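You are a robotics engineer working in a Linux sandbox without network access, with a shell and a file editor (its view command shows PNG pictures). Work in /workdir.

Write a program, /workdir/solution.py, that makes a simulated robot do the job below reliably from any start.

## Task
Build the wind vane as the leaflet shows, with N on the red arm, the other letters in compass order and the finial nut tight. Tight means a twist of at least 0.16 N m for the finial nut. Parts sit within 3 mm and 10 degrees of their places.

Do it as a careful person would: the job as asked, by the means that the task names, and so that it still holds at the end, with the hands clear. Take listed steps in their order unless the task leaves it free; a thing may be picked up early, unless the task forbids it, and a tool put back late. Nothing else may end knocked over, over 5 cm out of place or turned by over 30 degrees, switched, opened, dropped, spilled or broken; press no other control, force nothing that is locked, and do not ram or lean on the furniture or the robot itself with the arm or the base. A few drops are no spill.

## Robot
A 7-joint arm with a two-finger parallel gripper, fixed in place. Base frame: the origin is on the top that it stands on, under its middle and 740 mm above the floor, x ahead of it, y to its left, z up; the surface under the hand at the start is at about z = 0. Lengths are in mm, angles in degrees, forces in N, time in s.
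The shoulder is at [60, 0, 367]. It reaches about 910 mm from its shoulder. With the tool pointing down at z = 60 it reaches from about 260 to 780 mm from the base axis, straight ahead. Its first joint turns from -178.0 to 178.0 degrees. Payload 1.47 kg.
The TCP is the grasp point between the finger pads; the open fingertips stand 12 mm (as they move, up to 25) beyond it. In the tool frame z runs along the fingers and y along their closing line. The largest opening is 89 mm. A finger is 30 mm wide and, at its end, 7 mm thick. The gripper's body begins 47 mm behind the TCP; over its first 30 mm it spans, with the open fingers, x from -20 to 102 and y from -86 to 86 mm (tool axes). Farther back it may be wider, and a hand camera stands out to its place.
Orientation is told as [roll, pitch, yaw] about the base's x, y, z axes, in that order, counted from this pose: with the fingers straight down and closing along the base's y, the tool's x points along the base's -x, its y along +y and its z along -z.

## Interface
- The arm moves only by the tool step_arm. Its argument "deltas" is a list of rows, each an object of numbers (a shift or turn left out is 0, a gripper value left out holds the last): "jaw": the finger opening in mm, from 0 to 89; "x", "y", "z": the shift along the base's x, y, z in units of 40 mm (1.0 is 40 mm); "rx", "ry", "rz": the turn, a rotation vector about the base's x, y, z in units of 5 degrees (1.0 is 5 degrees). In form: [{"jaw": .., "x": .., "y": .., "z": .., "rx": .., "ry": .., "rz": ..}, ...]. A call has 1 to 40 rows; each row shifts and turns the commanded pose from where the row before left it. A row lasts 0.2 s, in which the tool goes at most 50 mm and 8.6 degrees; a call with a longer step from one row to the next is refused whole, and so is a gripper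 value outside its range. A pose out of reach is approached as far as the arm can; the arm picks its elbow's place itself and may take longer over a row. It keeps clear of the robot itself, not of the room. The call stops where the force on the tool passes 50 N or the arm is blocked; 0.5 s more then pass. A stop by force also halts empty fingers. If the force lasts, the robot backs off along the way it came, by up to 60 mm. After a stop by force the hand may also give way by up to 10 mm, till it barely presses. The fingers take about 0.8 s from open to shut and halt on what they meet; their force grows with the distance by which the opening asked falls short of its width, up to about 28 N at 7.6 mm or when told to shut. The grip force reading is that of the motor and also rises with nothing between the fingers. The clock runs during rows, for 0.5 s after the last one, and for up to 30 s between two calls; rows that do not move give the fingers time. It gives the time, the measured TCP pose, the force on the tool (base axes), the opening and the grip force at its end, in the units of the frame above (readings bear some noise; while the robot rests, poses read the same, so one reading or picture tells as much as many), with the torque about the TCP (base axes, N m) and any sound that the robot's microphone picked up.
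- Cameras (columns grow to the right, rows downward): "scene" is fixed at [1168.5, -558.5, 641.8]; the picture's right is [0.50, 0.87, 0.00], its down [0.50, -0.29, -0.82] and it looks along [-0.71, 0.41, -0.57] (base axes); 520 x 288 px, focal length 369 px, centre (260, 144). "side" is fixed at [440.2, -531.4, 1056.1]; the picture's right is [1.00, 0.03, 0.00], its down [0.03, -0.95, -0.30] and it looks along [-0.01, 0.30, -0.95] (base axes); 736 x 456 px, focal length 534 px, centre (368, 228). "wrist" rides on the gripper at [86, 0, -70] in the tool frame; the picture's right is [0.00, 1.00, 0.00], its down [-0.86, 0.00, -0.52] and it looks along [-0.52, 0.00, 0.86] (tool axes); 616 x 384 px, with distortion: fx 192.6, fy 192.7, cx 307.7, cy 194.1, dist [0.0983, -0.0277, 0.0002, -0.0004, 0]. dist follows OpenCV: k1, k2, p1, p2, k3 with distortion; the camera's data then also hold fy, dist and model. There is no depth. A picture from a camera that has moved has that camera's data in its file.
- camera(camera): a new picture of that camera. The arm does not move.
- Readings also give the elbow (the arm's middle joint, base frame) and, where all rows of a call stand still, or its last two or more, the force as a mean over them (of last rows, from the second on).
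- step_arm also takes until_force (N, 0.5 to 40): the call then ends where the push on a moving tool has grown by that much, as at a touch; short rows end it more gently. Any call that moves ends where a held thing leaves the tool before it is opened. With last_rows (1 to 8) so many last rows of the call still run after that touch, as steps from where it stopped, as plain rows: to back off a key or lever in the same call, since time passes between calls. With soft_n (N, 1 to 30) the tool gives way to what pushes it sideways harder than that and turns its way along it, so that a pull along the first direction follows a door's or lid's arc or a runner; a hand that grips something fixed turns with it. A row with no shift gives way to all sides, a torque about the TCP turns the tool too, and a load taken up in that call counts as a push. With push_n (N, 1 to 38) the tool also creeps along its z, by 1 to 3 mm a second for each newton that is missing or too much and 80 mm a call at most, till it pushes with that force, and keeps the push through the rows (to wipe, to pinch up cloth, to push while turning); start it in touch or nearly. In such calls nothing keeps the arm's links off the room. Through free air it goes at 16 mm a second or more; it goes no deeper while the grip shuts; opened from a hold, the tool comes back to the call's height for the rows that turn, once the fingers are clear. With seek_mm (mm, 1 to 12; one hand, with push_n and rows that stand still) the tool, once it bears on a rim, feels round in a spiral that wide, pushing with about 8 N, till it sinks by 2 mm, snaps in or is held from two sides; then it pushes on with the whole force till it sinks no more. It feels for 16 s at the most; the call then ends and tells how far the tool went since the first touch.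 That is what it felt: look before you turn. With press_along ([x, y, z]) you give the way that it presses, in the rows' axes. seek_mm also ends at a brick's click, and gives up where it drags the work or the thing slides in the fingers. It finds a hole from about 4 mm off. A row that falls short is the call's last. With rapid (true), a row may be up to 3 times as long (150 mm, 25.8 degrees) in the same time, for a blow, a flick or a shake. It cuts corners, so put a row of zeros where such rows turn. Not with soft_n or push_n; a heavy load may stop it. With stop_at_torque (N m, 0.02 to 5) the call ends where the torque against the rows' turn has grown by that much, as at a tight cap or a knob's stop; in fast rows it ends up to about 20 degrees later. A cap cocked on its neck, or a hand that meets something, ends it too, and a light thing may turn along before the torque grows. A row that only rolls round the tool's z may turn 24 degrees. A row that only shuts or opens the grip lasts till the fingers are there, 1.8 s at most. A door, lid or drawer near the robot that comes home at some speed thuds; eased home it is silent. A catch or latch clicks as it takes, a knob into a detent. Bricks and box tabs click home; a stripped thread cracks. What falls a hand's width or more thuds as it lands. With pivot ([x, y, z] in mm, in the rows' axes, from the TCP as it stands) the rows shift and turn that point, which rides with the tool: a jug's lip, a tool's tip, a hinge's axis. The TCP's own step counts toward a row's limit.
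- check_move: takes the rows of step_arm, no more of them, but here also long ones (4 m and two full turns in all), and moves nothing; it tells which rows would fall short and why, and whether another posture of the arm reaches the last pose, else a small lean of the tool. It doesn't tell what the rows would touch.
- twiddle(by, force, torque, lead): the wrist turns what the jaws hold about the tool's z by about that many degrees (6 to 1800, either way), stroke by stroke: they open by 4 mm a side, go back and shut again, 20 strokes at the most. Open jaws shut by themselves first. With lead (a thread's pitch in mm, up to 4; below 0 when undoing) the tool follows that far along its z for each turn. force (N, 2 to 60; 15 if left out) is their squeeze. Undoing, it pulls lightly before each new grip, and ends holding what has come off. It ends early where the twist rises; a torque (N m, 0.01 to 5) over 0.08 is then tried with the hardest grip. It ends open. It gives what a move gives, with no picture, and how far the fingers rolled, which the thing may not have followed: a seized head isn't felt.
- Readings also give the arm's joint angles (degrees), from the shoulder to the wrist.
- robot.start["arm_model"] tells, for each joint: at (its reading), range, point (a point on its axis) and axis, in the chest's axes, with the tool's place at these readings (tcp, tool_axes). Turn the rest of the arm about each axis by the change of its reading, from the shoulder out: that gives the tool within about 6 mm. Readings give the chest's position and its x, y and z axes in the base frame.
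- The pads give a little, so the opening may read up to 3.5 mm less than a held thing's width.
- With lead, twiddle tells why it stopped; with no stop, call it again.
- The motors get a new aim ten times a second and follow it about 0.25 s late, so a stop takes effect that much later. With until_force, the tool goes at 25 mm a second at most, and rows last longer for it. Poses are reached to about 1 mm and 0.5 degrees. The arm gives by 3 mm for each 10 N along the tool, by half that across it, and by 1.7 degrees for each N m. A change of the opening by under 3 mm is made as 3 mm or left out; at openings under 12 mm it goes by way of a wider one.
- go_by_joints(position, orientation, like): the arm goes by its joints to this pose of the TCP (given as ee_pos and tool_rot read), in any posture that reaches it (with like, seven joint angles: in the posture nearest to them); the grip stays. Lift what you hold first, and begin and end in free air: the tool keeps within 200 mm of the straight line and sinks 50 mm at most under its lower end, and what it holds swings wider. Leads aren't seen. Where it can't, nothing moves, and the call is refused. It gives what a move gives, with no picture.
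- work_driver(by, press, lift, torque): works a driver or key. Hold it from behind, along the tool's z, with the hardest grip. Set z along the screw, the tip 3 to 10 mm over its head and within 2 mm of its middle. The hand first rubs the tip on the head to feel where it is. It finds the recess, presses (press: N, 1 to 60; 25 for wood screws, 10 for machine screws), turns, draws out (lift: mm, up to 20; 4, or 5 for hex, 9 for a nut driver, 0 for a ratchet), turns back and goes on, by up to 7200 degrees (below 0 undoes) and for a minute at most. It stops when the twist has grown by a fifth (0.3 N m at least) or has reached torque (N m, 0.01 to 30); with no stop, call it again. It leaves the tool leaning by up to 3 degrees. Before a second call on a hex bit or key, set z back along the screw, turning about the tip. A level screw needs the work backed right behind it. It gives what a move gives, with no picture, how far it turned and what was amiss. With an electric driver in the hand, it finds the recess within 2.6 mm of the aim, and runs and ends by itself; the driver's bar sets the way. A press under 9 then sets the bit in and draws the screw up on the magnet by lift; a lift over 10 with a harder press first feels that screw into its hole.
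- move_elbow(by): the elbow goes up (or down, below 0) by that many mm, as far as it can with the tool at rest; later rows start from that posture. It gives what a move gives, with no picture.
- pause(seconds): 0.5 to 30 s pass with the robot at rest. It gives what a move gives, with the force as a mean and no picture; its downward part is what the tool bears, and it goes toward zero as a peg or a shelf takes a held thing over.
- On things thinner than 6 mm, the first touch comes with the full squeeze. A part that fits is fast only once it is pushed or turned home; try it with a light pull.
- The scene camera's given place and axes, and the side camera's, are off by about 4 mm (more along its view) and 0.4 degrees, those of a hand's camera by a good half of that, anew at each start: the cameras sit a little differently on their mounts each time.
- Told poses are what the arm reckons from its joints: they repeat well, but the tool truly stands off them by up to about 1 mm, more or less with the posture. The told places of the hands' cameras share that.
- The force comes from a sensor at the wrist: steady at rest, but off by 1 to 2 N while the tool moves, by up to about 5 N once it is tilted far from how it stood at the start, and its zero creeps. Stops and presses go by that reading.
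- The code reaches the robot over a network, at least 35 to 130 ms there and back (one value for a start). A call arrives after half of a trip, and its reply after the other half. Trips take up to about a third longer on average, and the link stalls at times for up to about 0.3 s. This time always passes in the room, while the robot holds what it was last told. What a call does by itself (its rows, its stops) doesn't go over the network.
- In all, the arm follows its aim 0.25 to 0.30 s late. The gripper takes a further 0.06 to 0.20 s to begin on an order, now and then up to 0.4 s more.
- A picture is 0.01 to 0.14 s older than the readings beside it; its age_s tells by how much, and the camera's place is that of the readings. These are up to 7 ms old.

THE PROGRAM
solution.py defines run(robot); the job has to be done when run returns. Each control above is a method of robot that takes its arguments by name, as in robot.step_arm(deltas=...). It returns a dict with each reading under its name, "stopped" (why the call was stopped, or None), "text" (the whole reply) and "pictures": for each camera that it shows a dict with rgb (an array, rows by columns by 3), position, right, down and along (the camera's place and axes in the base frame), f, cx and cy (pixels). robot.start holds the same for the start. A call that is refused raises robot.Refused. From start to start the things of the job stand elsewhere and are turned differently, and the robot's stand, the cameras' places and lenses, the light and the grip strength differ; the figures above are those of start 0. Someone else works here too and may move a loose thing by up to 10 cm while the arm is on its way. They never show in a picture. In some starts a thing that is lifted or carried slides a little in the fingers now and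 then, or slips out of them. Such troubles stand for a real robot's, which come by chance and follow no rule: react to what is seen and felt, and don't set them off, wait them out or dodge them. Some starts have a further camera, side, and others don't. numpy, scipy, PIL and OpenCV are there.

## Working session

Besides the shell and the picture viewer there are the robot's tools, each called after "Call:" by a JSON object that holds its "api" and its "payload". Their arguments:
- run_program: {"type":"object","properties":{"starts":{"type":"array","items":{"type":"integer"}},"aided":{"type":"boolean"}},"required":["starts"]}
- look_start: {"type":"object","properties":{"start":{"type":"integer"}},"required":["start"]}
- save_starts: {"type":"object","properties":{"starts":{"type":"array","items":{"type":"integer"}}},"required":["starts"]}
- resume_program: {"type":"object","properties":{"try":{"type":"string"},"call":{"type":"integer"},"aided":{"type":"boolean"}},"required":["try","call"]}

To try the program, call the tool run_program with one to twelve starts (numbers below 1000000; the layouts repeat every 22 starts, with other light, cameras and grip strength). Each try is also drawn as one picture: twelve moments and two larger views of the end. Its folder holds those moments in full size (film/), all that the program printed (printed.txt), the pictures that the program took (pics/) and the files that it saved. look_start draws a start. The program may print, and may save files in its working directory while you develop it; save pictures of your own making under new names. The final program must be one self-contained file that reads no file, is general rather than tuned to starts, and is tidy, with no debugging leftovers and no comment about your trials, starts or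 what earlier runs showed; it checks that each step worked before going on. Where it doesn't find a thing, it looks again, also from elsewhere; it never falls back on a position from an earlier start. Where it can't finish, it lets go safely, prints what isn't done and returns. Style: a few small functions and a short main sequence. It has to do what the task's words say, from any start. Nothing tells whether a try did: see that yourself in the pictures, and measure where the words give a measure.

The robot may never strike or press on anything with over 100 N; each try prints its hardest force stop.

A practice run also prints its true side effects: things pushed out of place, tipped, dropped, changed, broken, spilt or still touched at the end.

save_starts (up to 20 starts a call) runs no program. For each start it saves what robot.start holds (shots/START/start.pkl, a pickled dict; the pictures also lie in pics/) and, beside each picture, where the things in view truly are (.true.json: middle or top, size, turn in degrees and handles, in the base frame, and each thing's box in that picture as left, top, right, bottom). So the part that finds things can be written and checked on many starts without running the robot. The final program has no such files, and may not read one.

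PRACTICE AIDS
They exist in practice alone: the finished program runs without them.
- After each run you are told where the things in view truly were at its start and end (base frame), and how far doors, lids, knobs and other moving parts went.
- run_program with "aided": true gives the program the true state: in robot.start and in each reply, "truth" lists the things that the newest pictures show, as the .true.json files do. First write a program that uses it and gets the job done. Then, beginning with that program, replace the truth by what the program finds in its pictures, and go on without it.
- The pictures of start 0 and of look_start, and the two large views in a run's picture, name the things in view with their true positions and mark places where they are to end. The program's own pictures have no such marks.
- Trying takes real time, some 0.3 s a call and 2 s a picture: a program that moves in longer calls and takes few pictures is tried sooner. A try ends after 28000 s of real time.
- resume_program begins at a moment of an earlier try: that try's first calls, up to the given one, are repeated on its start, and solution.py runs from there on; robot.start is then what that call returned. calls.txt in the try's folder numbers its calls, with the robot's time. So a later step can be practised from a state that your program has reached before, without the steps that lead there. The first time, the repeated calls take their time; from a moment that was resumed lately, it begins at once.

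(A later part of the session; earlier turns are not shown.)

```bash
cd /workdir; cat src/55_search.py src/60_scene.py
```

```text
# ---------------------------------------------------------------- finding things by colour and shape

Guess = namedtuple('Guess', 'score name pose')

# Limits of hue (degrees), strength, lightness and redness (logs of ratios).
ANY = (-999, 999)
TINTS = {
    'teal': ((135, 225), (0.25, 9), (-1.2, 9), ANY),
    'red': ((-15, 32), (0.5, 9), ANY, ANY),
    'orange': ((28, 76), ANY, (-9, 0.3), (0.48, 9)),
    'copper': ((28, 86), (0.25, 9), (-9, 0.3), (0.12, 9)),
    'gold': ((70, 105), (0.5, 9), ANY, (-9, 0.48)),
    'wood': ((42, 95), (0.2, 1.5), (-1.2, 9), (-9, 0.48)),
    'white': (ANY, (0, 0.25), (-0.55, 9), ANY),
    'paper': (ANY, (0, 0.25), (0.1, 9), ANY),
    'grey': (ANY, (0, 0.2), (-1.3, 0.4), ANY),
    'black': (ANY, (0, 0.5), (-9, -0.5), (-0.42, 9)),
    'seal': ((-25, 42), (0.13, 1.3), (-1.1, 0.6), ANY)}
COLOURS = {
    **dict.fromkeys('ESW', ['white']), **dict.fromkeys(('board', 'rest'), ['wood']),
    'N': ['red'], 'bearing': ['seal'], 'hub': ['grey'], 'scoop': ['orange'], 'cover': ['black'],
    'vane': ['copper'], 'nut': ['gold'], 'cross': ['black', 'grey', 'red'], 'leaflet': ['paper']}
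# Turns that leave a thing's silhouette much the same.
TWINS = {**dict.fromkeys(('N', 'E', 'S', 'board', 'rest'), yawed([180])), 'hub': yawed(range(15, 120, 15)),
         'scoop': pose(7 * Z, turn_matrix(np.outer(range(45, 360, 45), unit(np.array([52, 0, 12]))))) @ pose(-7 * Z)}
UPRIGHT, TUMBLED = (5, 5, 0.2, 0.1, 0.1, 10), (5, 5, 5, 10, 10, 10)


def grown(mask):
    return cv2.dilate(np.uint8(mask), np.ones((5, 5))) > 0


def silhouette(view, pieces, T):
    mask = np.zeros_like(view.valid)
    for piece in pieces:
        points = apply(T, np.linspace(piece[:, None], piece, 12).reshape(-1, 3) if len(piece) == 8 else piece)
        points = points[(points - view.camera[:3, 3]) @ view.camera[:3, 2] > 10]
        if len(points):
            cv2.fillConvexPoly(mask, cv2.convexHull(view.project(points).clip(-9999, 9999).astype(np.int32)), 1)
    return grown(mask)


def evidence(view, colours, things):
    """Per pixel: how much it speaks for a further thing of these colours, and whether it tells anything."""
    sought = grown(view.coloured(colours)) & ~view.coloured(['teal'])
    telling = (view.valid > 0) & ~silhouette(view, hand_pieces(view.opening), view.tool)
    if colours != ['paper']:
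        telling &= view.bench | ~sought
    for name, T in things.items():
        if name in ('leaflet', 'stand'):
            telling &= ~silhouette(view, PIECES[name], T)
        elif kind(name) != 'walls':
            telling &= ~(silhouette(view, PIECES[kind(name)], T) & grown(view.coloured(COLOURS[kind(name)])) & sought)
    return cv2.GaussianBlur(np.float32(np.dstack([np.where(sought, 1, -1) * telling, telling])), (0, 0), 1.2)


def votes(views, maps, points):
    """The mean vote for each row of points; near views count most, and blind ones a little."""
    vote = weight = 0
    for view, image in zip(views, maps):
        nearness = 1 / ((points[:, :1] - view.camera[:3, 3]) ** 2).sum((1, 2))
        ayes, telling = sample(image, view.project(points)).mean(1).T
        vote, weight = vote + nearness * ayes, weight + nearness * (telling + 0.8 / len(views))
    return vote / weight * (1 + 0.8 / len(views))


@cache
def marks(part):
    """Points spread over a thing that show its colour."""
    points = lathe((8.2, 10), (8.2, 0), sides=50) if part == 'bearing' else surface(part)
    chosen, far = [], np.full(len(points), np.inf)
    for _ in range(70):
        chosen.append(points[far.argmax()])
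        far = np.minimum(far, norm(points - chosen[-1], axis=1))
    return np.array(chosen)


def likeness(views, maps, part, poses):
    """How well the silhouette of a thing lies on its colour, from -1 to 1."""
    points = apply(poses, marks(part))
    return votes(views, maps, points) - 0.03 * np.maximum(-1 - points[..., 2].min(1), 0)


@cache
def rests(part):
    """Poses in which a part can lie on the bench."""
    planes, middle = ConvexHull(np.vstack(PIECES[part])).equations, surface(part).mean(0)
    feet = middle - planes[:, :3] * (planes @ (*middle, 1))[:, None]
    stable = planes[(feet @ planes[:, :3].T + planes[:, 3]).max(1) < 0.3]
    lying = pose(-stable[:, 3:] * Z, np.array([Rotation.align_vectors([-Z], [down])[0].as_matrix() for down in stable[:, :3]]))
    leaning = pose(9 * Z, spin(0, RANDOM.uniform(0, 360, len(lying)))) @ pose(-7 * Z)
    return np.vstack([lying, leaning]) if part == 'scoop' else lying


def climb(views, maps, part, spots, yaws, tumbled):
    """Tries many poses at some spots and improves the best of them at random."""
    count, (middle, radius) = 6000 if tumbled else 1500, bounds(part)
    poses = yawed(RANDOM.choice(yaws, count)) @ (RANDOM.choice(rests(part), count) if tumbled else pose())
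    shifts = RANDOM.choice(spots, count) - apply(poses, RANDOM.choice(marks(part), (count, 1)))[:, 0]
    shifts[:, 2] = RANDOM.choice([0, 0, 12], count) * (part in SITES)
    poses = shifted(poses, shifts)
    scores = likeness(views, maps, part, poses)
    spread = np.multiply((1, 1, 0.5 * tumbled, tumbled, 0.7 * tumbled, 2), np.repeat((2 + radius / 12, 7), 3))
    for keep, scale in zip(np.geomspace(count / 50, 8, 11).astype(int), np.geomspace(1.3, 0.1, 11)):
        poses, twists = poses[np.argsort(-scores)[:keep]], RANDOM.normal(0, scale, (keep, 20, 6)) * spread
        twists[:, 0], about = 0, apply(poses, middle[None])
        turns = turn_matrix(twists[..., 3:].reshape(-1, 3)).reshape(keep, 20, 3, 3)
        tried = pose(about + twists[..., :3], turns) @ shifted(poses[:, None], -about)
        scores = likeness(views, maps, part, tried.reshape(-1, 4, 4)).reshape(keep, 20)
        poses, scores = tried[np.arange(keep), scores.argmax(1)], scores.max(1)
    kept = []
    for T in poses[np.argsort(-scores)]:
        if all(np.greater(gap(T, other), (8, 25)).any() for other in kept):
            kept.append(T)
    return kept[:3]


def judged(views, maps, name, T, things, tumbled):
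    """Fits a rough pose to the edges and scores it; lying poses start a little behind."""
    if name == 'bearing' and T[2, 2] < 0:
        T = T @ pose(10 * Z, DOWN)
    T, share = fit(views, name, T, things, TUMBLED if tumbled else UPRIGHT, 4 + bounds(name)[1] / 30)
    return Guess(share + 0.4 * likeness(views, maps, kind(name), T[None])[0] - 0.06 * tumbled, name, T)


def guess(views, maps, names, things, spots, yaws):
    """Guesses at what lies at some spots: upright at first, then in any pose."""
    guesses = []
    for tumbled in [True] if kind(names[0]) == 'scoop' else [False, True] if kind(names[0]) in SITES else [False]:
        if max([found.score for found in guesses], default=0) < 0.8:
            for name in names:
                poses = climb(views, maps, kind(name), spots, yaws, tumbled)
                poses += [poses[0] @ turn for turn in TWINS.get(kind(name), ())]
                guesses += [judged(views, maps, name, T, things, tumbled) for T in poses]
    return guesses


def search(views, names, things, area, tries, yaws=range(360)):
    """Guesses, the best first, at the likeliest places of an area, for things of one colour."""
    maps = [evidence(view, COLOURS[kind(names[0])], things) for view in views]
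    radius, heights = bounds(names[0])[1], (60, 130, 200) if names == ['leaflet'] else (8, 20)
    hot = np.max([[votes(views, maps, row[:, None] + height * Z) for row in area] for height in heights], 0).clip(0, 1) ** 2
    guesses = []
    for _ in range(tries):
        heat = cv2.GaussianBlur(hot, (0, 0), radius / 4 / norm(area[0, 1] - area[0, 0]))
        seed = area.reshape(-1, 3)[heat.argmax()]
        spots = area[(hot > 0.1) & (norm(area - seed, axis=2) < radius)]
        if not len(spots):
            break
        blur = [norm(view.camera[:3, 3] - seed) / (sample(image, view.project(seed[None, None]))[0, 0, 1] + 0.3 * view.sees(seed[None], {})[0] + 0.01)
                for view, image in zip(views, maps)]
        guesses += guess(*[[items[i] for i in np.argsort(blur)[:4]] for items in (views, maps)], names, things, spots, yaws)
        hot[norm(area - seed, axis=2) < 0.7 * radius] = 0
    return sorted(guesses, key=lambda found: -found.score)


def patch(T, xs, ys, spacing=4):
    """A grid of points on the bench."""
    x, y = np.meshgrid(np.arange(*xs, spacing), np.arange(*ys, spacing))
    return apply(T, np.dstack([x, y, 0 * x])) * (1, 1, 0)


LOOKALIKES = [[['board'], ['rest']], [['N'], ['vane'], ['nut'], ['scoop 1', 'scoop 2', 'scoop 3']],
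              [['E', 'S', 'W'], ['hub'], ['cover']], [['bearing']]]


def discover(views, wanted, things, area, spare=1, least=0.45):
    """Searches an area for some things, those of strong colours first; returns the poses of those found."""
    found = {}
    for group in LOOKALIKES:
        guesses, known = [], {**things, **found}
        group = [[name for name in names if name in wanted] for names in group]
        for names in filter(None, group):
            guesses += search(views, sorted(set(map(kind, names))), known, area, sum(map(len, group)) + spare)
        for score, part, T in sorted(guesses, key=lambda guess: -guess.score):
            names = [name for name in wanted if kind(name) == part and name not in found]
            if names and score > least and not any(overlap(part, T, *other) for other in found.items()):
                found[names[0]] = T
    return found


def overlap(name, T, other, U):
    """Whether two things would take up the same room."""
    inside = [(apply(inverse(U) @ T, surface(name)) @ planes[:, :3].T + planes[:, 3]).max(1) < 1 for planes in faces(kind(other))]
    return np.any(inside, 0).mean() > (0.25 if kind(other) not in SITES else 0.08)


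# ---------------------------------------------------------------- keeping track of the bench

ABOVE_ALL, ABOVE_PARTS, ABOVE_BENCH = 285, 110, 40
SHIFTED, NEARLY = (3, 3, 0.7, 0.1, 0.1, 2), (1.5, 1.5, 0.7, 1, 1, 3)
MOVABLE, BORNE_OUT = ('board', 'rest', *STEPS), 0.42


class Scene:
    """Where the things are, as the hand camera has seen them."""

    def __init__(self, arm):
        self.arm, self.things, self.seated, self.last_seen = arm, {'stand': pose()}, [], {}
        self.mount, self.error = inverse(arm.tool) @ camera_pose(arm.reply['pictures']['wrist']), pose()
        self.surveyed = False

    def put(self, name, T):
        """Notes where a thing is; what is seated on it goes along."""
        for other in self.seated:
            if carrier(other) == name:
                self.put(other, T @ inverse(self.things[name]) @ self.things[other])
        self.things[name] = T
        self.last_seen.pop(name, None)

    def lose(self, name, near):
        self.things.pop(name, None)
        self.last_seen[name] = near * (1, 1, 0)
        if name in self.seated:
            self.seated.remove(name)

    def loose(self):
        return [name for name in STEPS if name not in self.seated]

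    def missing(self):
        return [name for name in MOVABLE if name not in self.things]

    def picture(self):
        view = View(self.arm.robot.camera(camera='wrist')['pictures']['wrist'], self.arm.tool, self.arm.opening)
        view.camera = view.camera @ self.error
        return view

    def look(self, targets, ways, distance, floor):
        """Pictures of some targets, each from its way, as far as the arm can get there."""
        space, views = Space(self.things, floor), []
        for target, way in zip(*np.broadcast_arrays(targets, ways)):
            for tool in viewpoints(space, self.arm, self.mount, target, way, distance)[:3]:
                with suppress(Trouble):
                    self.arm.travel(space, hand_balls(round(self.arm.opening)), tool)
                    views.append(self.picture())
                    break
        if not views:
            raise Trouble('the camera cannot get there')
        return views

    def look_round(self, target, distance, sides=(-100, 0, 100), floor=ABOVE_BENCH):
        return self.look(target, spin(2, heading(-target) + np.array(sides)) @ (0.8 * X + Z), distance, floor)

    def look_over_bench(self):
        spots = [(x, y, 0) for y in (130, -120) for x in np.sign(y) * np.array([330, 110, -110, -330])]
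        ways = [Z - 0.25 * np.sign(y) * Y for _, y, _ in spots]
        cross = self.things['cross']
        return self.look(apply(cross, np.array(spots)), ways @ cross[:3, :3].T, 250, ABOVE_PARTS)

    def refit(self, views, name, doubt, reach=4):
        """Fits a thing to new pictures, and tells whether they bear it out."""
        T, share = fit(views, name, self.things[name], without(self.things, name), doubt, reach)
        if share > BORNE_OUT:
            self.put(name, T)
        return share > BORNE_OUT

    def find_cross(self):
        """Looks down from high up, ever wider, till the cross is seen. Its red arm gives its y axis."""
        views = []
        for sides in ((-50, 0, 50), (25, -25), (-95, 95)):
            ways = spin(2, sides) @ X
            views += self.look(SHOULDER * X + 380 * ways, Z - 0.15 * ways, 400, ABOVE_ALL)
            found = search(views, ['cross'], {'stand': pose()}, patch(pose(), (0, 800), (-600, 600), 6), 5)
            if found and found[0].score > (0.62 if len(views) < 6 else 0.5):
                turned = found[0].pose @ yawed([0, 90, 180, 270])
                arms = apply(turned, box((-9, 0, 9), range(50, 120, 5), [ARM_TOP]))
                self.put('cross', turned[votes(views, [evidence(view, ['red'], {}) for view in views], arms).argmax()])
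                return views
        raise Trouble('the cross is not to be seen')

    def survey(self):
        """Finds the cross, the leaflet and the parts, and learns how the camera sits on the hand."""
        self.arm.move(shifted(self.arm.tool, max(ABOVE_ALL + 60 - self.arm.tool[2, 3], 0) * Z))
        self.arm.jaws(0)
        self.things.update({f'walls {turn}': yawed(turn) @ pose(450 * X) for turn in (-45, 0, 45)})
        views = self.find_cross()
        cross = self.things['cross']
        self.things = {'stand': pose(), 'cross': cross, 'walls': cross}
        views += self.look(apply(cross, box((-120, 120), [300], [80])), cross[:3, :3] @ (Z - 0.6 * Y), 380, ABOVE_ALL)
        for found in search(views, ['leaflet'], self.things, patch(cross, (-400, 400), (150, 480), 8), 1,
                            heading(cross[:3, 0]) + np.arange(-45, 45))[:1]:
            self.put('leaflet', found.pose)
        views += self.look_over_bench()
        views += self.look_round(cross[:3, 3] + 40 * Z, 220, (-135, -45, 45, 135), ABOVE_PARTS)
        self.error, self.things['cross'] = calibrate(views, 'cross', cross, self.things)
        self.things.update(discover(views, self.missing(), self.things, patch(cross, *BENCH)))
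        self.surveyed = True

    def bare(self, views, name):
        """In what share of a thing's place the pictures show the bare bench."""
        points, bare = apply(self.things[name], marks(kind(name))), []
        for view in views:
            mask = view.coloured(['teal', 'wood']) & ~grown(view.coloured(COLOURS[kind(name)]))
            bare += list(sample(np.float32(mask), view.project(points[view.sees(points, self.things)])[None])[0])
        return np.mean(bare) if len(bare) > 25 else 0

    def forget_moved(self, views):
        for name in MOVABLE:
            if name in self.things and self.bare(views, name) > 0.6:
                self.lose(name, middle_of(name, self.things[name]))

    def find_again(self, name):
        """Searches for a thing round the place where it was last, and then all over the bench."""
        if name in self.last_seen:
            near = self.last_seen.pop(name)
            views = self.look_round(near, 260, floor=ABOVE_PARTS)
            self.forget_moved(views)
            self.things.update(discover(views, self.missing(), self.things, patch(pose(near), (-220, 220), (-220, 220))))
        if name not in self.things:
            views = self.look_over_bench()
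            self.forget_moved(views)
            self.things.update(discover(views, self.missing(), self.things, patch(self.things['cross'], *BENCH), 3))
        return name in self.things

    def best_guess(self, views, name):
        """What lies about where a loose part was, and just how."""
        T, radius, others = self.things[name], bounds(name)[1] + 10, without(self.things, name)
        kin = {kind(other) for other in self.loose() if COLOURS[kind(other)] == COLOURS[kind(name)]}
        maps = [evidence(view, COLOURS[kind(name)], others) for view in views]
        guesses = search(views, sorted(kin), others, patch(pose(middle_of(name, T)), *[(-radius, radius)] * 2, 3), 1)
        return max(*guesses, *[judged(views, maps, kind(name), T, others, tumbled) for tumbled in (False, True)],
                   key=lambda found: found.score)

    def inspect(self, name):
        """Looks closely at a loose part, to learn just how it lies and whether its neighbours have moved."""
        middle = middle_of(name, self.things[name])
        views = self.look_round(middle, 150 + bounds(name)[1] / 3)
        score, part, T = self.best_guess(views, name)
        if score < 0.55:
            self.lose(name, middle)
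            raise Trouble('it is not where it was')
        if part != kind(name):
            self.things.update({name: self.things[part]} if part in self.things else {}, **{part: T})
            raise Trouble(f'that was {part}')
        self.put(name, T)
        self.forget_moved(views)
        for other in self.neighbours(name, 70):
            if overlap(name, T, other, self.things[other]):
                self.lose(other, middle)
            elif not self.refit(views, other, NEARLY):
                score, part, U = self.best_guess(views, other)
                if score > 0.6 and part == kind(other):
                    self.put(other, U)
        for other in set(self.last_seen) & set(self.missing()):
            self.find_again(other)

    def neighbours(self, name, within, T=None):
        """The loose parts near a part, or near a pose T of it, the nearest first."""
        gaps = {other: distance(self.things[name] if T is None else T, name, self.things[other], other)
                for other in self.loose() if other != name and other in self.things}
        return [other for other in sorted(gaps, key=gaps.get) if gaps[other] < within]

    def follow_cross(self):
        """Searches for the cross round the place where it stood."""
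        cross = self.things['cross']
        views = self.look_round(cross[:3, 3], 330, floor=2 * ABOVE_PARTS)
        found = search(views, ['cross'], without(self.things, 'cross', *self.seated),
                       patch(cross, (-220, 220), (-220, 220), 6), 2, heading(cross[:3, 0]) + np.arange(-40, 40))
        if found and found[0].score > 0.5:
            self.put('cross', found[0].pose)

    def follow_spin(self, views, name, riders):
        """Finds how far a part has turned on the mast, by its edges and by the colour of the riders that turn with it."""
        T, others = self.things[name], without(self.things, name, *riders)
        maps = [evidence(view, COLOURS[kind(riders[0])], others) for view in views if riders]

        def colour(turned):
            return sum((likeness(views, maps, kind(rider), turned @ inverse(T) @ self.things[rider]) for rider in riders),
                       np.zeros(len(turned)))

        turned = T @ yawed(np.arange(-60, 60, 1.5) * (1 if name == 'hub' else 3))
        fits = [fit(views, name, U, without(self.things, name), (0.5, 0.5, 0.5, 0.3, 0.3, 4), 5)
                for U in (turned[colour(turned).argmax()], *turned[::8])]
        self.put(name, max(fits, key=lambda found: found[1] + 0.3 * colour(found[0][None])[0])[0])

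    def review(self, target, sides=(-55, 55)):
        """Looks at what is built so far, which may have shifted or turned. Returns the pictures."""
        views = self.look_round(target, 170, sides)
        if not self.refit(views, 'cross', SHIFTED, 6):
            self.follow_cross()
        if 'hub' in self.seated:
            self.follow_spin(views, 'hub', [name for name in self.seated if carrier(name) == 'hub'])
        if 'vane' in self.seated:
            self.follow_spin(views, 'vane', ['vane'])
        self.forget_moved(views)
        return views

    def confirm(self, name, seat):
        """Looks whether a part has come to sit on its seat; from other sides too, if that is not plain."""
        self.things[name] = seat
        self.seated.append(name)
        for sides in ((-55, 55), (-125, 0, 125)):
            views = self.review(middle_of(name, seat), sides)
            if name in self.seated and self.refit(views, name, (2, 2, 3, 3, 3, 5), 5) and sits(self.things, name):
                return
        self.lose(name, seat[:3, 3])
        raise Trouble('it does not sit on its seat')
```

```bash
cd /workdir; cat src/70_steps.py src/90_run.py; cat dev/wrap.py dev/replay.py dev/see.sh
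```

```text
# ---------------------------------------------------------------- handling the parts

TOUCH = 1.6


def pick(scene, name, hold):
    """Takes a part off the bench. Returns the hold as it has turned out."""
    arm, lying = scene.arm, scene.things[name]
    path = pick_path(Space(without(scene.things, name)), name, hold, lying)
    arm.jaws(hold.opening)
    arm.travel(Space(scene.things), hand_balls(hold.opening), *path)
    if not scene.refit([scene.picture()], name, NEARLY):
        raise Trouble('it is not where it was')
    above, tool, *lift = scene.things[name] @ inverse(lying) @ path
    if arm.move(backed(tool, 25), 10, until_force=6) or arm.move(tool, 5, until_force=6):
        arm.move(above)
        raise Trouble('the hand met something')
    arm.jaws(0)
    if not arm.holds(hold):
        arm.jaws(hold.opening)
        arm.move(above)
        raise Trouble('the jaws missed it')
    off = (inverse(tool) @ arm.tool)[:3, 3] * (1, 0, 1)
    del scene.things[name]
    for goal in lift:
        arm.move(goal, 8, until_force=12)
    return hold._replace(tool=hold.tool @ pose(off))


def carry(scene, name, plan, drop):
    """Brings the held part above its place."""
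    arm, load = scene.arm, load_balls(name, inverse(plan.hold.tool))
    if not arm.empty():
        arm.travel(Space(scene.things), np.vstack([hand_balls(plan.hold.width), load]),
                   *place_path(plan.place @ plan.hold.tool, drop))
    if arm.empty():
        raise Trouble('it slipped out')


def seen_in_hand(scene, view, name, hold):
    """The pose of the held part in the tool's frame. Unless it shows as it was gripped, it has slid or swung."""
    tool, across = scene.arm.tool, scene.arm.tool[:3, 1]
    gripped = tool @ inverse(hold.tool)
    aside = unit(np.cross(across, middle_of(name, gripped) - view.camera[:3, 3]))
    axes = np.column_stack([aside, across, np.cross(aside, across)])
    T, share = fit([view], name, gripped, scene.things, (1.5, 0.5, 0.15, 1, 3, 1), 5, axes)
    if share < BORNE_OUT or np.greater(gap(T, gripped), (3, 5)).any():
        starts = [shifted(tool, -sag * Z) @ pose(18 * Z, spin(1, swing)) @ pose(-18 * Z) @ inverse(hold.tool)
                  for sag, swing in product((0, 4, 8), (0, 12, -12, 25, -25))]
        T, share = max((fit([view], name, U, scene.things, (2, 0.5, 0.7, 1, 4, 1), 6, axes) for U in starts),
                       key=lambda found: found[1])
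    return inverse(tool) @ (T if share > BORNE_OUT else gripped)


def lower(arm, goal, zero, rims, slack):
    """Feels the tool down to a goal, slowly at the rims (heights above it), and circles where the part catches.

    Tells whether the part got there but for the slack, or else out of the fingers."""
    circles = 2 * len(rims)
    for _ in range(80):
        miss, force = (goal - arm.tool)[:3, 3], arm.force - zero
        left, caught = -miss[2], force[2] > TOUCH
        if left < (slack if caught else 0.3) or arm.empty():
            return True
        if not caught:
            step = np.clip(min(left - rim - 2.5 for rim in (*rims, 0) if left > rim - 4), 0.9, 8)
            aside = 0.7 * miss[:2] if left > max(rims) + 0.5 else 0.15 * force[:2]
            arm.nudge(*[np.r_[aside, -step] / 2] * 2)
        elif circles:
            arm.circle(1.7 - 0.6 * (circles % 2 == 0))
            circles -= 1
        else:
            break
    return False


def press(arm, goal, zero, most, steer=0.5):
    """Pushes the tool down to a goal with at most that force, giving way sideways."""
    step = 0.8
    for _ in range(80):
        miss, force = (goal - arm.tool)[:3, 3], arm.force - zero
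        if miss[2] > -0.2 or force[2] > most:
            break
        arm.nudge(*[np.r_[0.15 * force[:2] + steer * miss[:2], -step] / 2] * 2)
        left = (arm.tool - goal)[2, 3]
        step = np.clip(min(1.5 * (-miss[2] - left), left - 3), 0.9, 4)


def release(scene, name, hold, T):
    scene.arm.jaws(hold.opening)
    scene.things[name] = T
    scene.arm.move(backed(scene.arm.tool, HOVER), 10, until_force=8)


def set_down(scene, name, plan):
    """Lays the held part on the bench."""
    arm = scene.arm
    carry(scene, name, plan, 2 * CLEAR)
    held = seen_in_hand(scene, scene.picture(), name, plan.hold)
    tool = plan.place @ plan.hold.tool
    sag = -apply(tool @ held, surface(name))[:, 2].min()
    lower(arm, shifted(tool, sag * Z), arm.rest(), [0], CLEAR)
    release(scene, name, plan.hold, arm.tool @ held)


def line_up(scene, name, plan, above):
    """Brings the held part just above its place, by one picture of both. Returns the place and the tool's pose there."""
    on_carrier = inverse(scene.things[carrier(name)]) @ plan.place
    carry(scene, name, plan, above + CLEAR)
    view = scene.picture()
    held = seen_in_hand(scene, view, name, plan.hold)
    scene.things[name] = scene.arm.tool @ held
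    moved = not scene.refit([view], 'cross', SHIFTED) and scene.bare([view], 'cross') > 0.25
    if carrier(name) == 'hub':
        scene.refit([view], 'hub', (0.7, 0.7, 0.5, 0.3, 0.3, 5))
    del scene.things[name]
    place = scene.things[carrier(name)] @ on_carrier
    if moved:
        raise Trouble('the cross has moved')
    if not scene.arm.holds(plan.hold) or Space(scene.things).room(place @ inverse(held), hand_balls(plan.hold.width)) < -1:
        raise Trouble('it has slid too far in the hand')
    scene.arm.move(shifted(place @ inverse(held), (above + 5) * Z), 4, until_force=6)
    return place, place @ inverse(held)


def feel_on(arm, goal, rims, slack):
    """Lowers the held part onto its seat. Where it stays on the rim, it is lifted and tried a little aside."""
    zero = arm.rest()
    for turn in range(9):
        if lower(arm, shifted(goal, 1.2 * np.sqrt(turn) * spin(2, 137.5 * turn) @ X), zero, rims, slack):
            return
        arm.nudge(2 * Z, 2 * Z)
    arm.move(shifted(goal, (max(rims) + CLEAR) * Z), 4)
    raise Trouble('it does not go on')


def slide_on(scene, name, plan):
    """Slides the held part onto its tab, its peg or the mast, and lets go."""
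    above = entry(name)
    place, goal = line_up(scene, name, plan, above)
    feel_on(scene.arm, goal, [above, above - THREAD] if name in HEIGHTS else [above], 6)
    release(scene, name, plan.hold, place)
    scene.confirm(name, place)


def fork(mast, yaw, tilt, height):
    """The tool's pose with its fingers on both sides of the mast and their lowest corners at a height."""
    R = spin(2, yaw) @ DOWN @ spin(1, tilt)
    return pose((*mast[:2], height + 3.5) - R @ (-12.5 * np.sign(R[2, 0]) * (tilt != 0), 0, tip(FORK) - 3.5), R)


def fork_path(scene):
    """Tool poses for pushing the bearing down: flat as far as the mast's tip allows, and tilted for the rest."""
    space, mast, foot = Space(without(scene.things, 'bearing')), scene.things['cross'][:3, 3], MAST_FOOT + 10
    paths = [[fork(mast, yaw, *stage) for stage in ((0, MAST_TOP + 22), (0, foot + 24), (0, foot + 29),
                                                    (tilt, foot + 29), (tilt, foot - 2))]
             for yaw in range(0, 360, 20) for tilt in (40, -40)]
    paths = [path for path in paths if space.room(np.array(path), hand_balls(FORK)).min() > 1]
    costs = [min(space.ways(*path)[1], default=np.inf) + 0.1 * gap(path[0], scene.arm.tool)[1] + pose_cost(path[-1])
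             for path in paths]
    if min(costs, default=np.inf) == np.inf:
        raise Trouble('no room to press it down')
    return paths[np.argmin(costs)]


def press_bearing(scene):
    """Pushes the bearing down the mast with the fingertips, and tells whether they got to its seat."""
    arm, path = scene.arm, fork_path(scene)
    arm.jaws(FORK)
    arm.travel(Space(scene.things), hand_balls(FORK), *path)
    for start, goal in (path[:2], path[3:]):
        arm.move(start, 10)
        press(arm, goal, arm.rest(), 41)
        left = (arm.tool - goal)[2, 3]
        arm.nudge(*[3 * Z] * 5)
        if left > 5:
            break
    arm.jaws(30)
    arm.move(backed(arm.tool, HOVER), 10, until_force=8)
    return left <= 5


def fit_bearing(scene, name, plan):
    """Starts the tight bearing on the mast, and then presses it home."""
    arm = scene.arm
    place, goal = line_up(scene, name, plan, 3)
    zero, goal = arm.rest(), shifted(goal, -2 * Z)
    for radius in (1, 1.7, 2.4):
        press(arm, goal, zero, 3.5, 0.5 * (radius == 1))
        arm.circle(radius)
    press(arm, goal, zero, 14, 0)
    release(scene, name, plan.hold, place)
    for _ in range(3):
        if press_bearing(scene):
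            break
    scene.confirm(name, seats(scene.things, name)[0])


def screw_on_nut(scene, name, plan):
    """Sets the nut on the thread and turns it tight."""
    arm = scene.arm
    feel_on(arm, line_up(scene, name, plan, 3)[1], [3], 1.2)
    if not arm.holds(plan.hold):
        raise Trouble('it slipped out')
    tight = any('torque asked for' in (arm.note(arm.robot.twiddle(by=1080, force=15, torque=NUT_TORQUE, lead=2)) or '')
                for _ in range(5))
    release(scene, name, plan.hold, seats(scene.things, name)[0])
    if not tight:
        raise Trouble('it does not get tight')
    scene.confirm(name, scene.things[name])


# ---------------------------------------------------------------- the job

def let_go(scene, name, hold, lying):
    """Frees the hand of a part: on a clear spot of the bench, or else on whatever is under it."""
    arm = scene.arm
    for _ in range(2):
        with suppress(Trouble):
            arm.rest()
            if not arm.empty() and (plan := parking_plan(scene.things, name, hold, lying)):
                return set_down(scene, name, plan)
    if not arm.empty():
        arm.move(shifted(arm.tool, -arm.tool[2, 3] * Z), 4, until_force=4)
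        release(scene, name, hold, arm.tool)
    scene.lose(name, arm.tool[:3, 3])


def handle(scene, name, plan, finish):
    """Picks a part and has finish bring it to its place. Where that fails, the hand is freed."""
    lying = scene.things[name]
    plan = plan._replace(hold=pick(scene, name, plan.hold))
    try:
        finish(scene, name, plan)
    except Trouble:
        if name not in (*scene.things, *scene.last_seen):
            let_go(scene, name, plan.hold, lying)
        scene.review(scene.things['cross'][:3, 3] + 60 * Z)
        raise


def advance(scene, name):
    """Seats a part, or else makes that easier: by clearing its seat, laying it anew or moving a neighbour."""
    seat = seats(scene.things, name)[0]
    if name not in scene.things and not scene.find_again(name):
        return scene.confirm(name, seat)
    scene.inspect(name)
    blockers = scene.neighbours(name, 6, seat)
    if not blockers and (plan := direct_plan(scene.things, name)):
        return handle(scene, name, plan, {'bearing': fit_bearing, 'nut': screw_on_nut}.get(name, slide_on))
    moves = [(other, None) for other in blockers] or [
        (name, direct_plan), (name, staging_plan), *[(other, None) for other in (*scene.neighbours(name, 60), name)]]
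    for mover, onward in moves:
        if mover != name:
            scene.inspect(mover)
        if plan := staging_plan(scene.things, mover, onward):
            return handle(scene, mover, plan, set_down)
    raise Trouble('the hand cannot get at it')


def run(robot):
    scene, tries = Scene(Arm(robot)), Counter()
    while scene.loose() and tries[name := scene.loose()[0]] < 10:
        tries[name] += 1
        try:
            if not scene.surveyed:
                scene.survey()
            advance(scene, name)
        except Trouble as trouble:
            print(f'{name}: {trouble}')
    print('Not done: ' + ', '.join(scene.loose()) if scene.loose() else 'The wind vane is built.')


# ======================== dev logging ========================
import pickle, time, functools, traceback, sys
LOG = open('log.txt', 'w')
np.set_printoptions(precision=1, suppress=True, linewidth=220)
DEV = dict(depth=0, truth={}, arm=None, scene=None, pics=0, states=[])
def log(*a): print('%5.0f %s' % (DEV['arm'].reply['clock'] if DEV['arm'] else 0, ' ' * DEV['depth']), *a, file=LOG, flush=True)
def brief(a):
    if isinstance(a, (str, int, float, bool)) or a is None: return str(a)
    if isinstance(a, Plan): return 'Plan(%s lean %.0f at %s up %s)' % (brief(a.hold), lean(a.place @ a.hold.tool), a.place[:3, 3], a.place[2, :3])
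    if isinstance(a, Hold): return 'Hold(w%.0f c%.0f skew%.0f)' % (a.width, a.cost, gap(a.aim, a.tool)[1])
    if isinstance(a, np.bool_): return str(a)
    if isinstance(a, list) and a and isinstance(a[0], View): return 'views%s' % [v.n for v in a]
    if isinstance(a, list) and a and isinstance(a[0], Guess): return ' '.join('%s %.2f %s' % (g.name, g.score, against(g.name, g.pose)) for g in a[:3])
    return ''
def against(name, T):
    th = true_poses(DEV['truth'].values())
    ks = [k for k in th if kind(k) == kind(name)]
    if not ks: return '?'
    k = min(ks, key=lambda k: norm(middle_of(k, th[k]) - middle_of(k, T)))
    d = middle_of(k, T) - middle_of(k, th[k]); a = turn_between(th[k], T)
    if kind(k) in ('bearing', 'cover', 'nut'): a = np.degrees(np.arccos(T[2, 2].clip(-1, 1)))
    elif kind(k) == 'hub': a = np.array([np.degrees(np.arccos(T[2, 2].clip(-1, 1))), (heading(T[:3, 0]) - heading(th[k][:3, 0]) + 60) % 120 - 60])
    return 'err%s%s' % (d, np.round(a))
def traced(owner, name, quiet=False):
    f = getattr(owner, name) if not isinstance(owner, dict) else owner[name]
    @functools.wraps(f)
    def g(*a, **k):
        if not quiet: log(name, *filter(None, map(brief, a)))
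        DEV['depth'] += 1; t = time.process_time()
        try: r = f(*a, **k)
        except Trouble as e:
            DEV['depth'] -= 1; log('!!', name, e); raise
        DEV['depth'] -= 1; t = time.process_time() - t
        if brief(r) not in ('', 'None') or name.endswith('plan') or t > 15 and quiet: log('->', name, brief(r), '%.0fs' % t)
        return r
    if isinstance(owner, dict): owner[name] = g
    else: setattr(owner, name, g)
for _n in 'advance pick carry set_down slide_on fit_bearing screw_on_nut press_bearing direct_plan staging_plan parking_plan let_go release lower press'.split(): traced(globals(), _n)
for _n in ('search', 'route'): traced(globals(), _n, True)
for _n in 'survey find_again inspect confirm lose follow_cross'.split(): traced(Scene, _n)
traced(Scene, 'look', True); traced(Arm, 'travel', True)
_note, _init, _fit, _discover, _advance, _run, _nudge, _line_up, _jaws, _seen = Arm.note, Scene.__init__, fit, discover, advance, run, Arm.nudge, line_up, Arm.jaws, seen_in_hand
def note(self, reply):
    r = _note(self, reply); DEV['arm'] = self
    if r: log('STOP', r[:150], self.tool[:3, 3], self.force, self.opening)
    if 'fingers rolled' in reply: log('twiddle', reply['fingers rolled'], self.tool[:3, 3], self.force)
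    return r
Arm.note = note
def nudge(self, *shifts):
    r = _nudge(self, *shifts); log('.', 'circle %.1f' % norm(shifts[0]) if len(shifts) > 8 else np.sum(shifts, 0), self.tool[:3, 3], 'F', self.force, self.opening); return r
Arm.nudge = nudge
def jaws(self, o):
    r = _jaws(self, o)
    if o == 0: log('shut', self.opening, 'F', self.force, 'lean %.0f' % lean(self.tool))
    return r
Arm.jaws = jaws
def take_truth(reply):
    new = reply.get('truth') or []
    for t in new:
        key = t['name']
        if key == 'wind scoop':
            old = [k for k, u in DEV['truth'].items() if u['name'] == key]
            near = [k for k in old if norm(np.subtract(DEV['truth'][k]['centre'], t['centre'])) < 12]
            key = near[0] if near else 'scoop%d' % len(old)
        DEV['truth'][key] = t
def picture(self):
    reply = self.arm.robot.camera(camera='wrist'); take_truth(reply)
    view = View(reply['pictures']['wrist'], self.arm.tool, self.arm.opening)
    view.camera = view.camera @ self.error
    DEV['pics'] += 1; view.n = DEV['pics']
    DEV['states'].append(dict(n=view.n, clock=self.arm.reply['clock'], position=reply['pictures']['wrist']['position'], tool=self.arm.tool, joints=self.arm.joints, opening=self.arm.opening, error=self.error,
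                              things=dict(self.things), seated=list(self.seated), truth=reply.get('truth')))
    return view
Scene.picture = picture
def fit(views, name, T, things, doubt, reach, *a):
    U, share = _fit(views, name, T, things, doubt, reach, *a)
    if sys._getframe(1).f_code.co_name not in ('judged', '<genexpr>', '<listcomp>', 'follow_spin'):
        log('fit', name, [v.n for v in views], 'share %.2f' % share, 'moved', middle_of(name, U) - middle_of(name, T), turn_between(T, U), against(name, U))
    return U, share
def seen_in_hand(scene, view, name, hold):
    held = _seen(scene, view, name, hold); tool = scene.arm.tool
    log('INHAND', name, 'lean %.0f camup %.1f' % (lean(tool), tool[2, 0]), 'nominal', against(name, tool @ inverse(hold.tool)), 'used', against(name, tool @ held), 'w', scene.arm.opening)
    return held
_spin = Scene.follow_spin
def follow_spin(self, views, name, riders):
    T = self.things[name]; _spin(self, views, name, riders)
    log('spin', name, turn_between(T, self.things[name]), against(name, self.things[name]), 'yaw on cross %.0f' % heading((inverse(self.things['cross']) @ self.things[name])[:3, 0]))
Scene.follow_spin = follow_spin
def discover(*a, **k):
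    found = _discover(*a, **k); log('discovered', *['%s %s |' % (n, against(n, T)) for n, T in found.items()]); return found
def advance(scene, name):
    DEV['scene'] = scene
    DEV['states'].append(dict(n=None, clock=scene.arm.reply['clock'], name=name, joints=scene.arm.joints, error=scene.error, things=dict(scene.things), seated=list(scene.seated), last_seen=dict(scene.last_seen), mount=scene.mount))
    try: return _advance(scene, name)
    finally: pickle.dump(DEV['states'], open('states.pkl', 'wb'))
def run(robot):
    t = time.process_time()
    try: _run(robot)
    except Exception: log(traceback.format_exc()); print(traceback.format_exc()[-400:])
    pickle.dump(DEV['states'], open('states.pkl', 'wb'))
    log('END cpu %.0f' % (time.process_time() - t))
exec(open('/workdir/dev/data.py').read())
import os
class Run:
    def __init__(s,name):
        s.dir=f'/workdir/runs/{name}'; s.states=pickle.load(open(s.dir+'/states.pkl','rb'))
        s.by={x['n']:x for x in s.states if x['n']}
        s.files=sorted(glob.glob(s.dir+'/pics/*_wrist.json'),key=lambda f:int(os.path.basename(f).split('_')[0]))[1:]
        s.error=s.states[-1]['error']
    def view(s,n):
        st=s.by[n]; f=s.files[n-1]; p=json.load(open(f))
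        assert norm(np.subtract(p['position'],st['position']))<.2,(p['position'],st['position'])
        p['rgb']=np.ascontiguousarray(cv2.imread(f[:-4]+'png')[:,:,::-1])
        v=View(p,st['tool'],st['opening']); v.camera=v.camera@s.error; v.n=n; return v
    def truth(s,n): return true_poses(s.by[n]['truth'] or [])
    def full(s,n,names=None,scale=.7):
        v=s.view(n); im=np.uint8(255*(v.rgb/255)**.75); th=s.by[n]['things']
        for k,T in th.items():
            if names and k in names:
                for p in v.project(apply(T,v.outline(k,T,th)[:,0])): cv2.circle(im,tuple((p*16).astype(int).tolist()),10,(255,0,255),-1,cv2.LINE_AA,4)
        return cv2.resize(im,None,fx=scale,fy=scale,interpolation=cv2.INTER_AREA)
    def at(s,clock): return [x for x in s.states if not x['n'] and x['clock']<=clock+1][-1]
#!/bin/bash
# usage: see.sh run [from-time to-time]  : log without nudges
awk -v a=${2:-0} -v b=${3:-99999} '$1>=a && $1<=b' /workdir/runs/$1/log.txt | grep -v '^ *[0-9]* *\. ' | grep -v -e 'direct_plan None' -e '  direct_plan [A-Za-z]' | cut -c1-${W:-210}
```

```bash
cd /workdir; cat /tmp/c6.py; echo ----; cat /tmp/g5.py; echo ----; cat dev/sub.py dev/lib.py dev/offline.py dev/data.py; ls runs
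```

```text
__name__='x'
exec(open('/tmp/c5.py').read())
name=sys.argv[1]
R,views,things,th=load(name,int(sys.argv[2])); ns=len(views)-int(sys.argv[2])
static=[k for k in things if k in ('cross','board','rest','E','S','W','hub','cover','nut','vane','bearing')]
def evalu(t,label):
    error=pose(t[:3],turn_matrix(t[3:6]))
    for v in views: v.camera=warp(v.q,t[6:48],0)@v.told@error
    out=[];sh=[];errs=[]
    for k in static:
        T,s=fit(views[ns:],k,things[k],without(things,k),UPRIGHT,6); sh.append(s)
        if k in th and s>.25: errs.append(middle_of(k,T)-middle_of(k,th[k]))
    print(label,t[:6],'dq',np.array([t[6+6*i+5-i%2] for i in range(7)]),'\n    later shares',np.array(sh),'mean %.3f'%np.mean(sh),'rms err',np.sqrt(np.mean(np.square(errs),0)),flush=True)
for objs in (['cross'],static):
  for sig in ((1e-5,1e-5,1e-5),(.2,1e-5,1e-5),(.2,.1,.5)):
    t,_=calib(views[:ns],objs,things,sig,n=14); evalu(t,f'{len(objs)} {sig}')
t,_=calib(views,static,things,(.2,1e-5,1e-5),n=12); evalu(t,'ALL')
t,_=calib(views,static,things,(.2,.1,.5),n=12); evalu(t,'ALL+')
----
exec(open('/workdir/dev/offline.py').read())
exec(open('/workdir/dev/replay.py').read())
def solve(th,name):
    for k in range(5):
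        t=time.time()
        if p:=direct_plan(th,name): print('   direct w%.0f lean %.0f/%.0f'%(p.hold.width,lean(th[name]@p.hold.aim),lean(p.place@p.hold.tool))); return True
        for on in (direct_plan,staging_plan,None):
            if p:=staging_plan(th,name,on): break
        else: print('   NONE'); return
        print('   stage',on and on.__name__,'w%.0f c%.0f lean %.0f/%.0f'%(p.hold.width,p.hold.cost,lean(th[name]@p.hold.aim),lean(p.place@p.hold.tool)),p.place[:3,3],p.place[2,:3],'%.0fs'%(time.time()-t))
        th[name]=p.place
        if kind(name)=='scoop' and p.place[2,1]<0.5:
            x=p.place[:3,0]; th[name]=pose((*p.place[:2,3],10),spin(2,heading(x))@spin(0,-90))
if __name__=='__main__':
  for i,name in ():
    th=world(i)
    for n in ORDER[:6]: th[n]=seats(th,n)[0]
    print(i); solve(th,name)
  st=Run('025_start18').at(1042); th=dict(st['things']); print(st['name'],st['seated'])
  for name in ('scoop 2','scoop 3'):
    if name in th: print(name,(inverse(th['cross'])@th[name]).round(1)); solve(th,name)
----
import re
def sub(path, old, new):
    p='/workdir/src/'+path; s=open(p).read()
    assert s.count(old)==1, (path, s.count(old), old[:60])
    open(p,'w').write(s.replace(old,new))
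def redef(path, name, new):
    """replace a whole top-level function or method"""
    p='/workdir/src/'+path; s=open(p).read()
    m=re.search(r'^( *)def '+name+r'\(.*?\n(?=\n*(?:\Z|(?!\1 )(?!\n)))', s, re.S|re.M)
    assert m, name
    open(p,'w').write(s[:m.start()]+new.strip('\n')+'\n'+s[m.end():])
import sys,glob,pickle,time,json
sys.path.insert(0,'/workdir/dev')
for _f in sorted(glob.glob('/workdir/src/*.py')): exec(compile(open(_f).read(),_f,'exec'))
exec(compile(open('/workdir/dev/truthpose.py').read(),'truthpose','exec'))
from truth import things as saved_things
np.set_printoptions(precision=2,suppress=True,linewidth=200)
def save(p,im): cv2.imwrite(p,np.ascontiguousarray(im[:,:,::-1]))
exec(open('/workdir/dev/lib.py').read())
ORDER=['N','E','W','S','bearing','hub','scoop 1','scoop 2','scoop 3','cover','vane','nut']
def world(i):
    t=saved_things(i); th=true_poses(t.values() if isinstance(t,dict) else t)
    th['stand']=pose()
    if 'cross' in th: th['walls']=th['cross'].copy()
    return th
exec(open('/workdir/dev/lib.py').read())
def load(run,tags=None):
    D=pickle.load(open(f'/workdir/runs/{run}/pics.pkl','rb'))
    D['pics']=[p for p in D['pics'] if tags is None or p['tag'].split()[0] in (*tags,'cross','survey','low')]
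    for p in D['pics']: p['view']=View(p['pic'],p['tool'],p['opening'])
    return D
def draw(view,items,things={},size=(300,300),focus=None,gamma=.7,pad=1.15,dots=True):
    name,T=focus or items[0]
    uv=view.project(apply(T,np.vstack(PIECES[kind(name)]))); lo,hi=uv.min(0),uv.max(0)
    z=min(np.array(size)/((hi-lo)*pad+6)); o=(lo+hi)/2-np.array(size)/2/z
    im=cv2.warpAffine(np.uint8(255*(view.rgb.clip(0,255)/255)**gamma),np.array([[z,0,-o[0]*z],[0,z,-o[1]*z]]),size,flags=cv2.INTER_CUBIC)
    for name,T in items if dots else []:
        for p in (view.project(apply(T,view.outline(name,T,things)[:,0]))-o)*z:
            cv2.circle(im,tuple((p*16).astype(int).tolist()),14,(255,0,255),-1,cv2.LINE_AA,4)
    return im
def sheet(ims,n,path='/tmp/a.png'):
    ims=list(ims)
    while len(ims)%n: ims.append(0*ims[0])
    save(path,np.vstack([np.hstack(ims[i:i+n]) for i in range(0,len(ims),n)]))
RUNS=['023_start%d'%n for n in (22,24,33,38,39,41,32)]
def prepared(run,tags=None):
    D=load(run,tags); th=true_poses(D['seen'])
    V=[p['view'] for p in D['pics'] if p['tag'] in('cross','survey','low')]
    err,T=calibrate(V,'cross',th['cross'],th)
    for p in D['pics']:
        if p['tag'] not in('cross','survey','low'): p['view'].camera=p['view'].camera@err
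    D.update(th=th,err=err,cross=T); return D
def of(D,*tags): return [p['view'] for p in D['pics'] if p['tag'] in tags]
003_start0
004_start0
005_start0
006_start4
007_start23
008_start23
009_start23
010_start0
010_start1
010_start2
010_start3
010_start4
010_start5
011_start12
011_start20
011_start5
011_start7
012_start12
013_start12
014_start12
015_start12
016_start12
017_start12
018_start0
019_start18
019_start20
019_start5
019_start7
020_start18
021_start12
021_start18
021_start5
021_start7
022_start22
022_start24
022_start26
022_start33
023_start22
023_start24
023_start26
023_start32
023_start33
023_start38
023_start39
023_start41
024_start0
024_start12
024_start18
024_start5
025_start18
026_start11
026_start18
026_start2
026_start4
```

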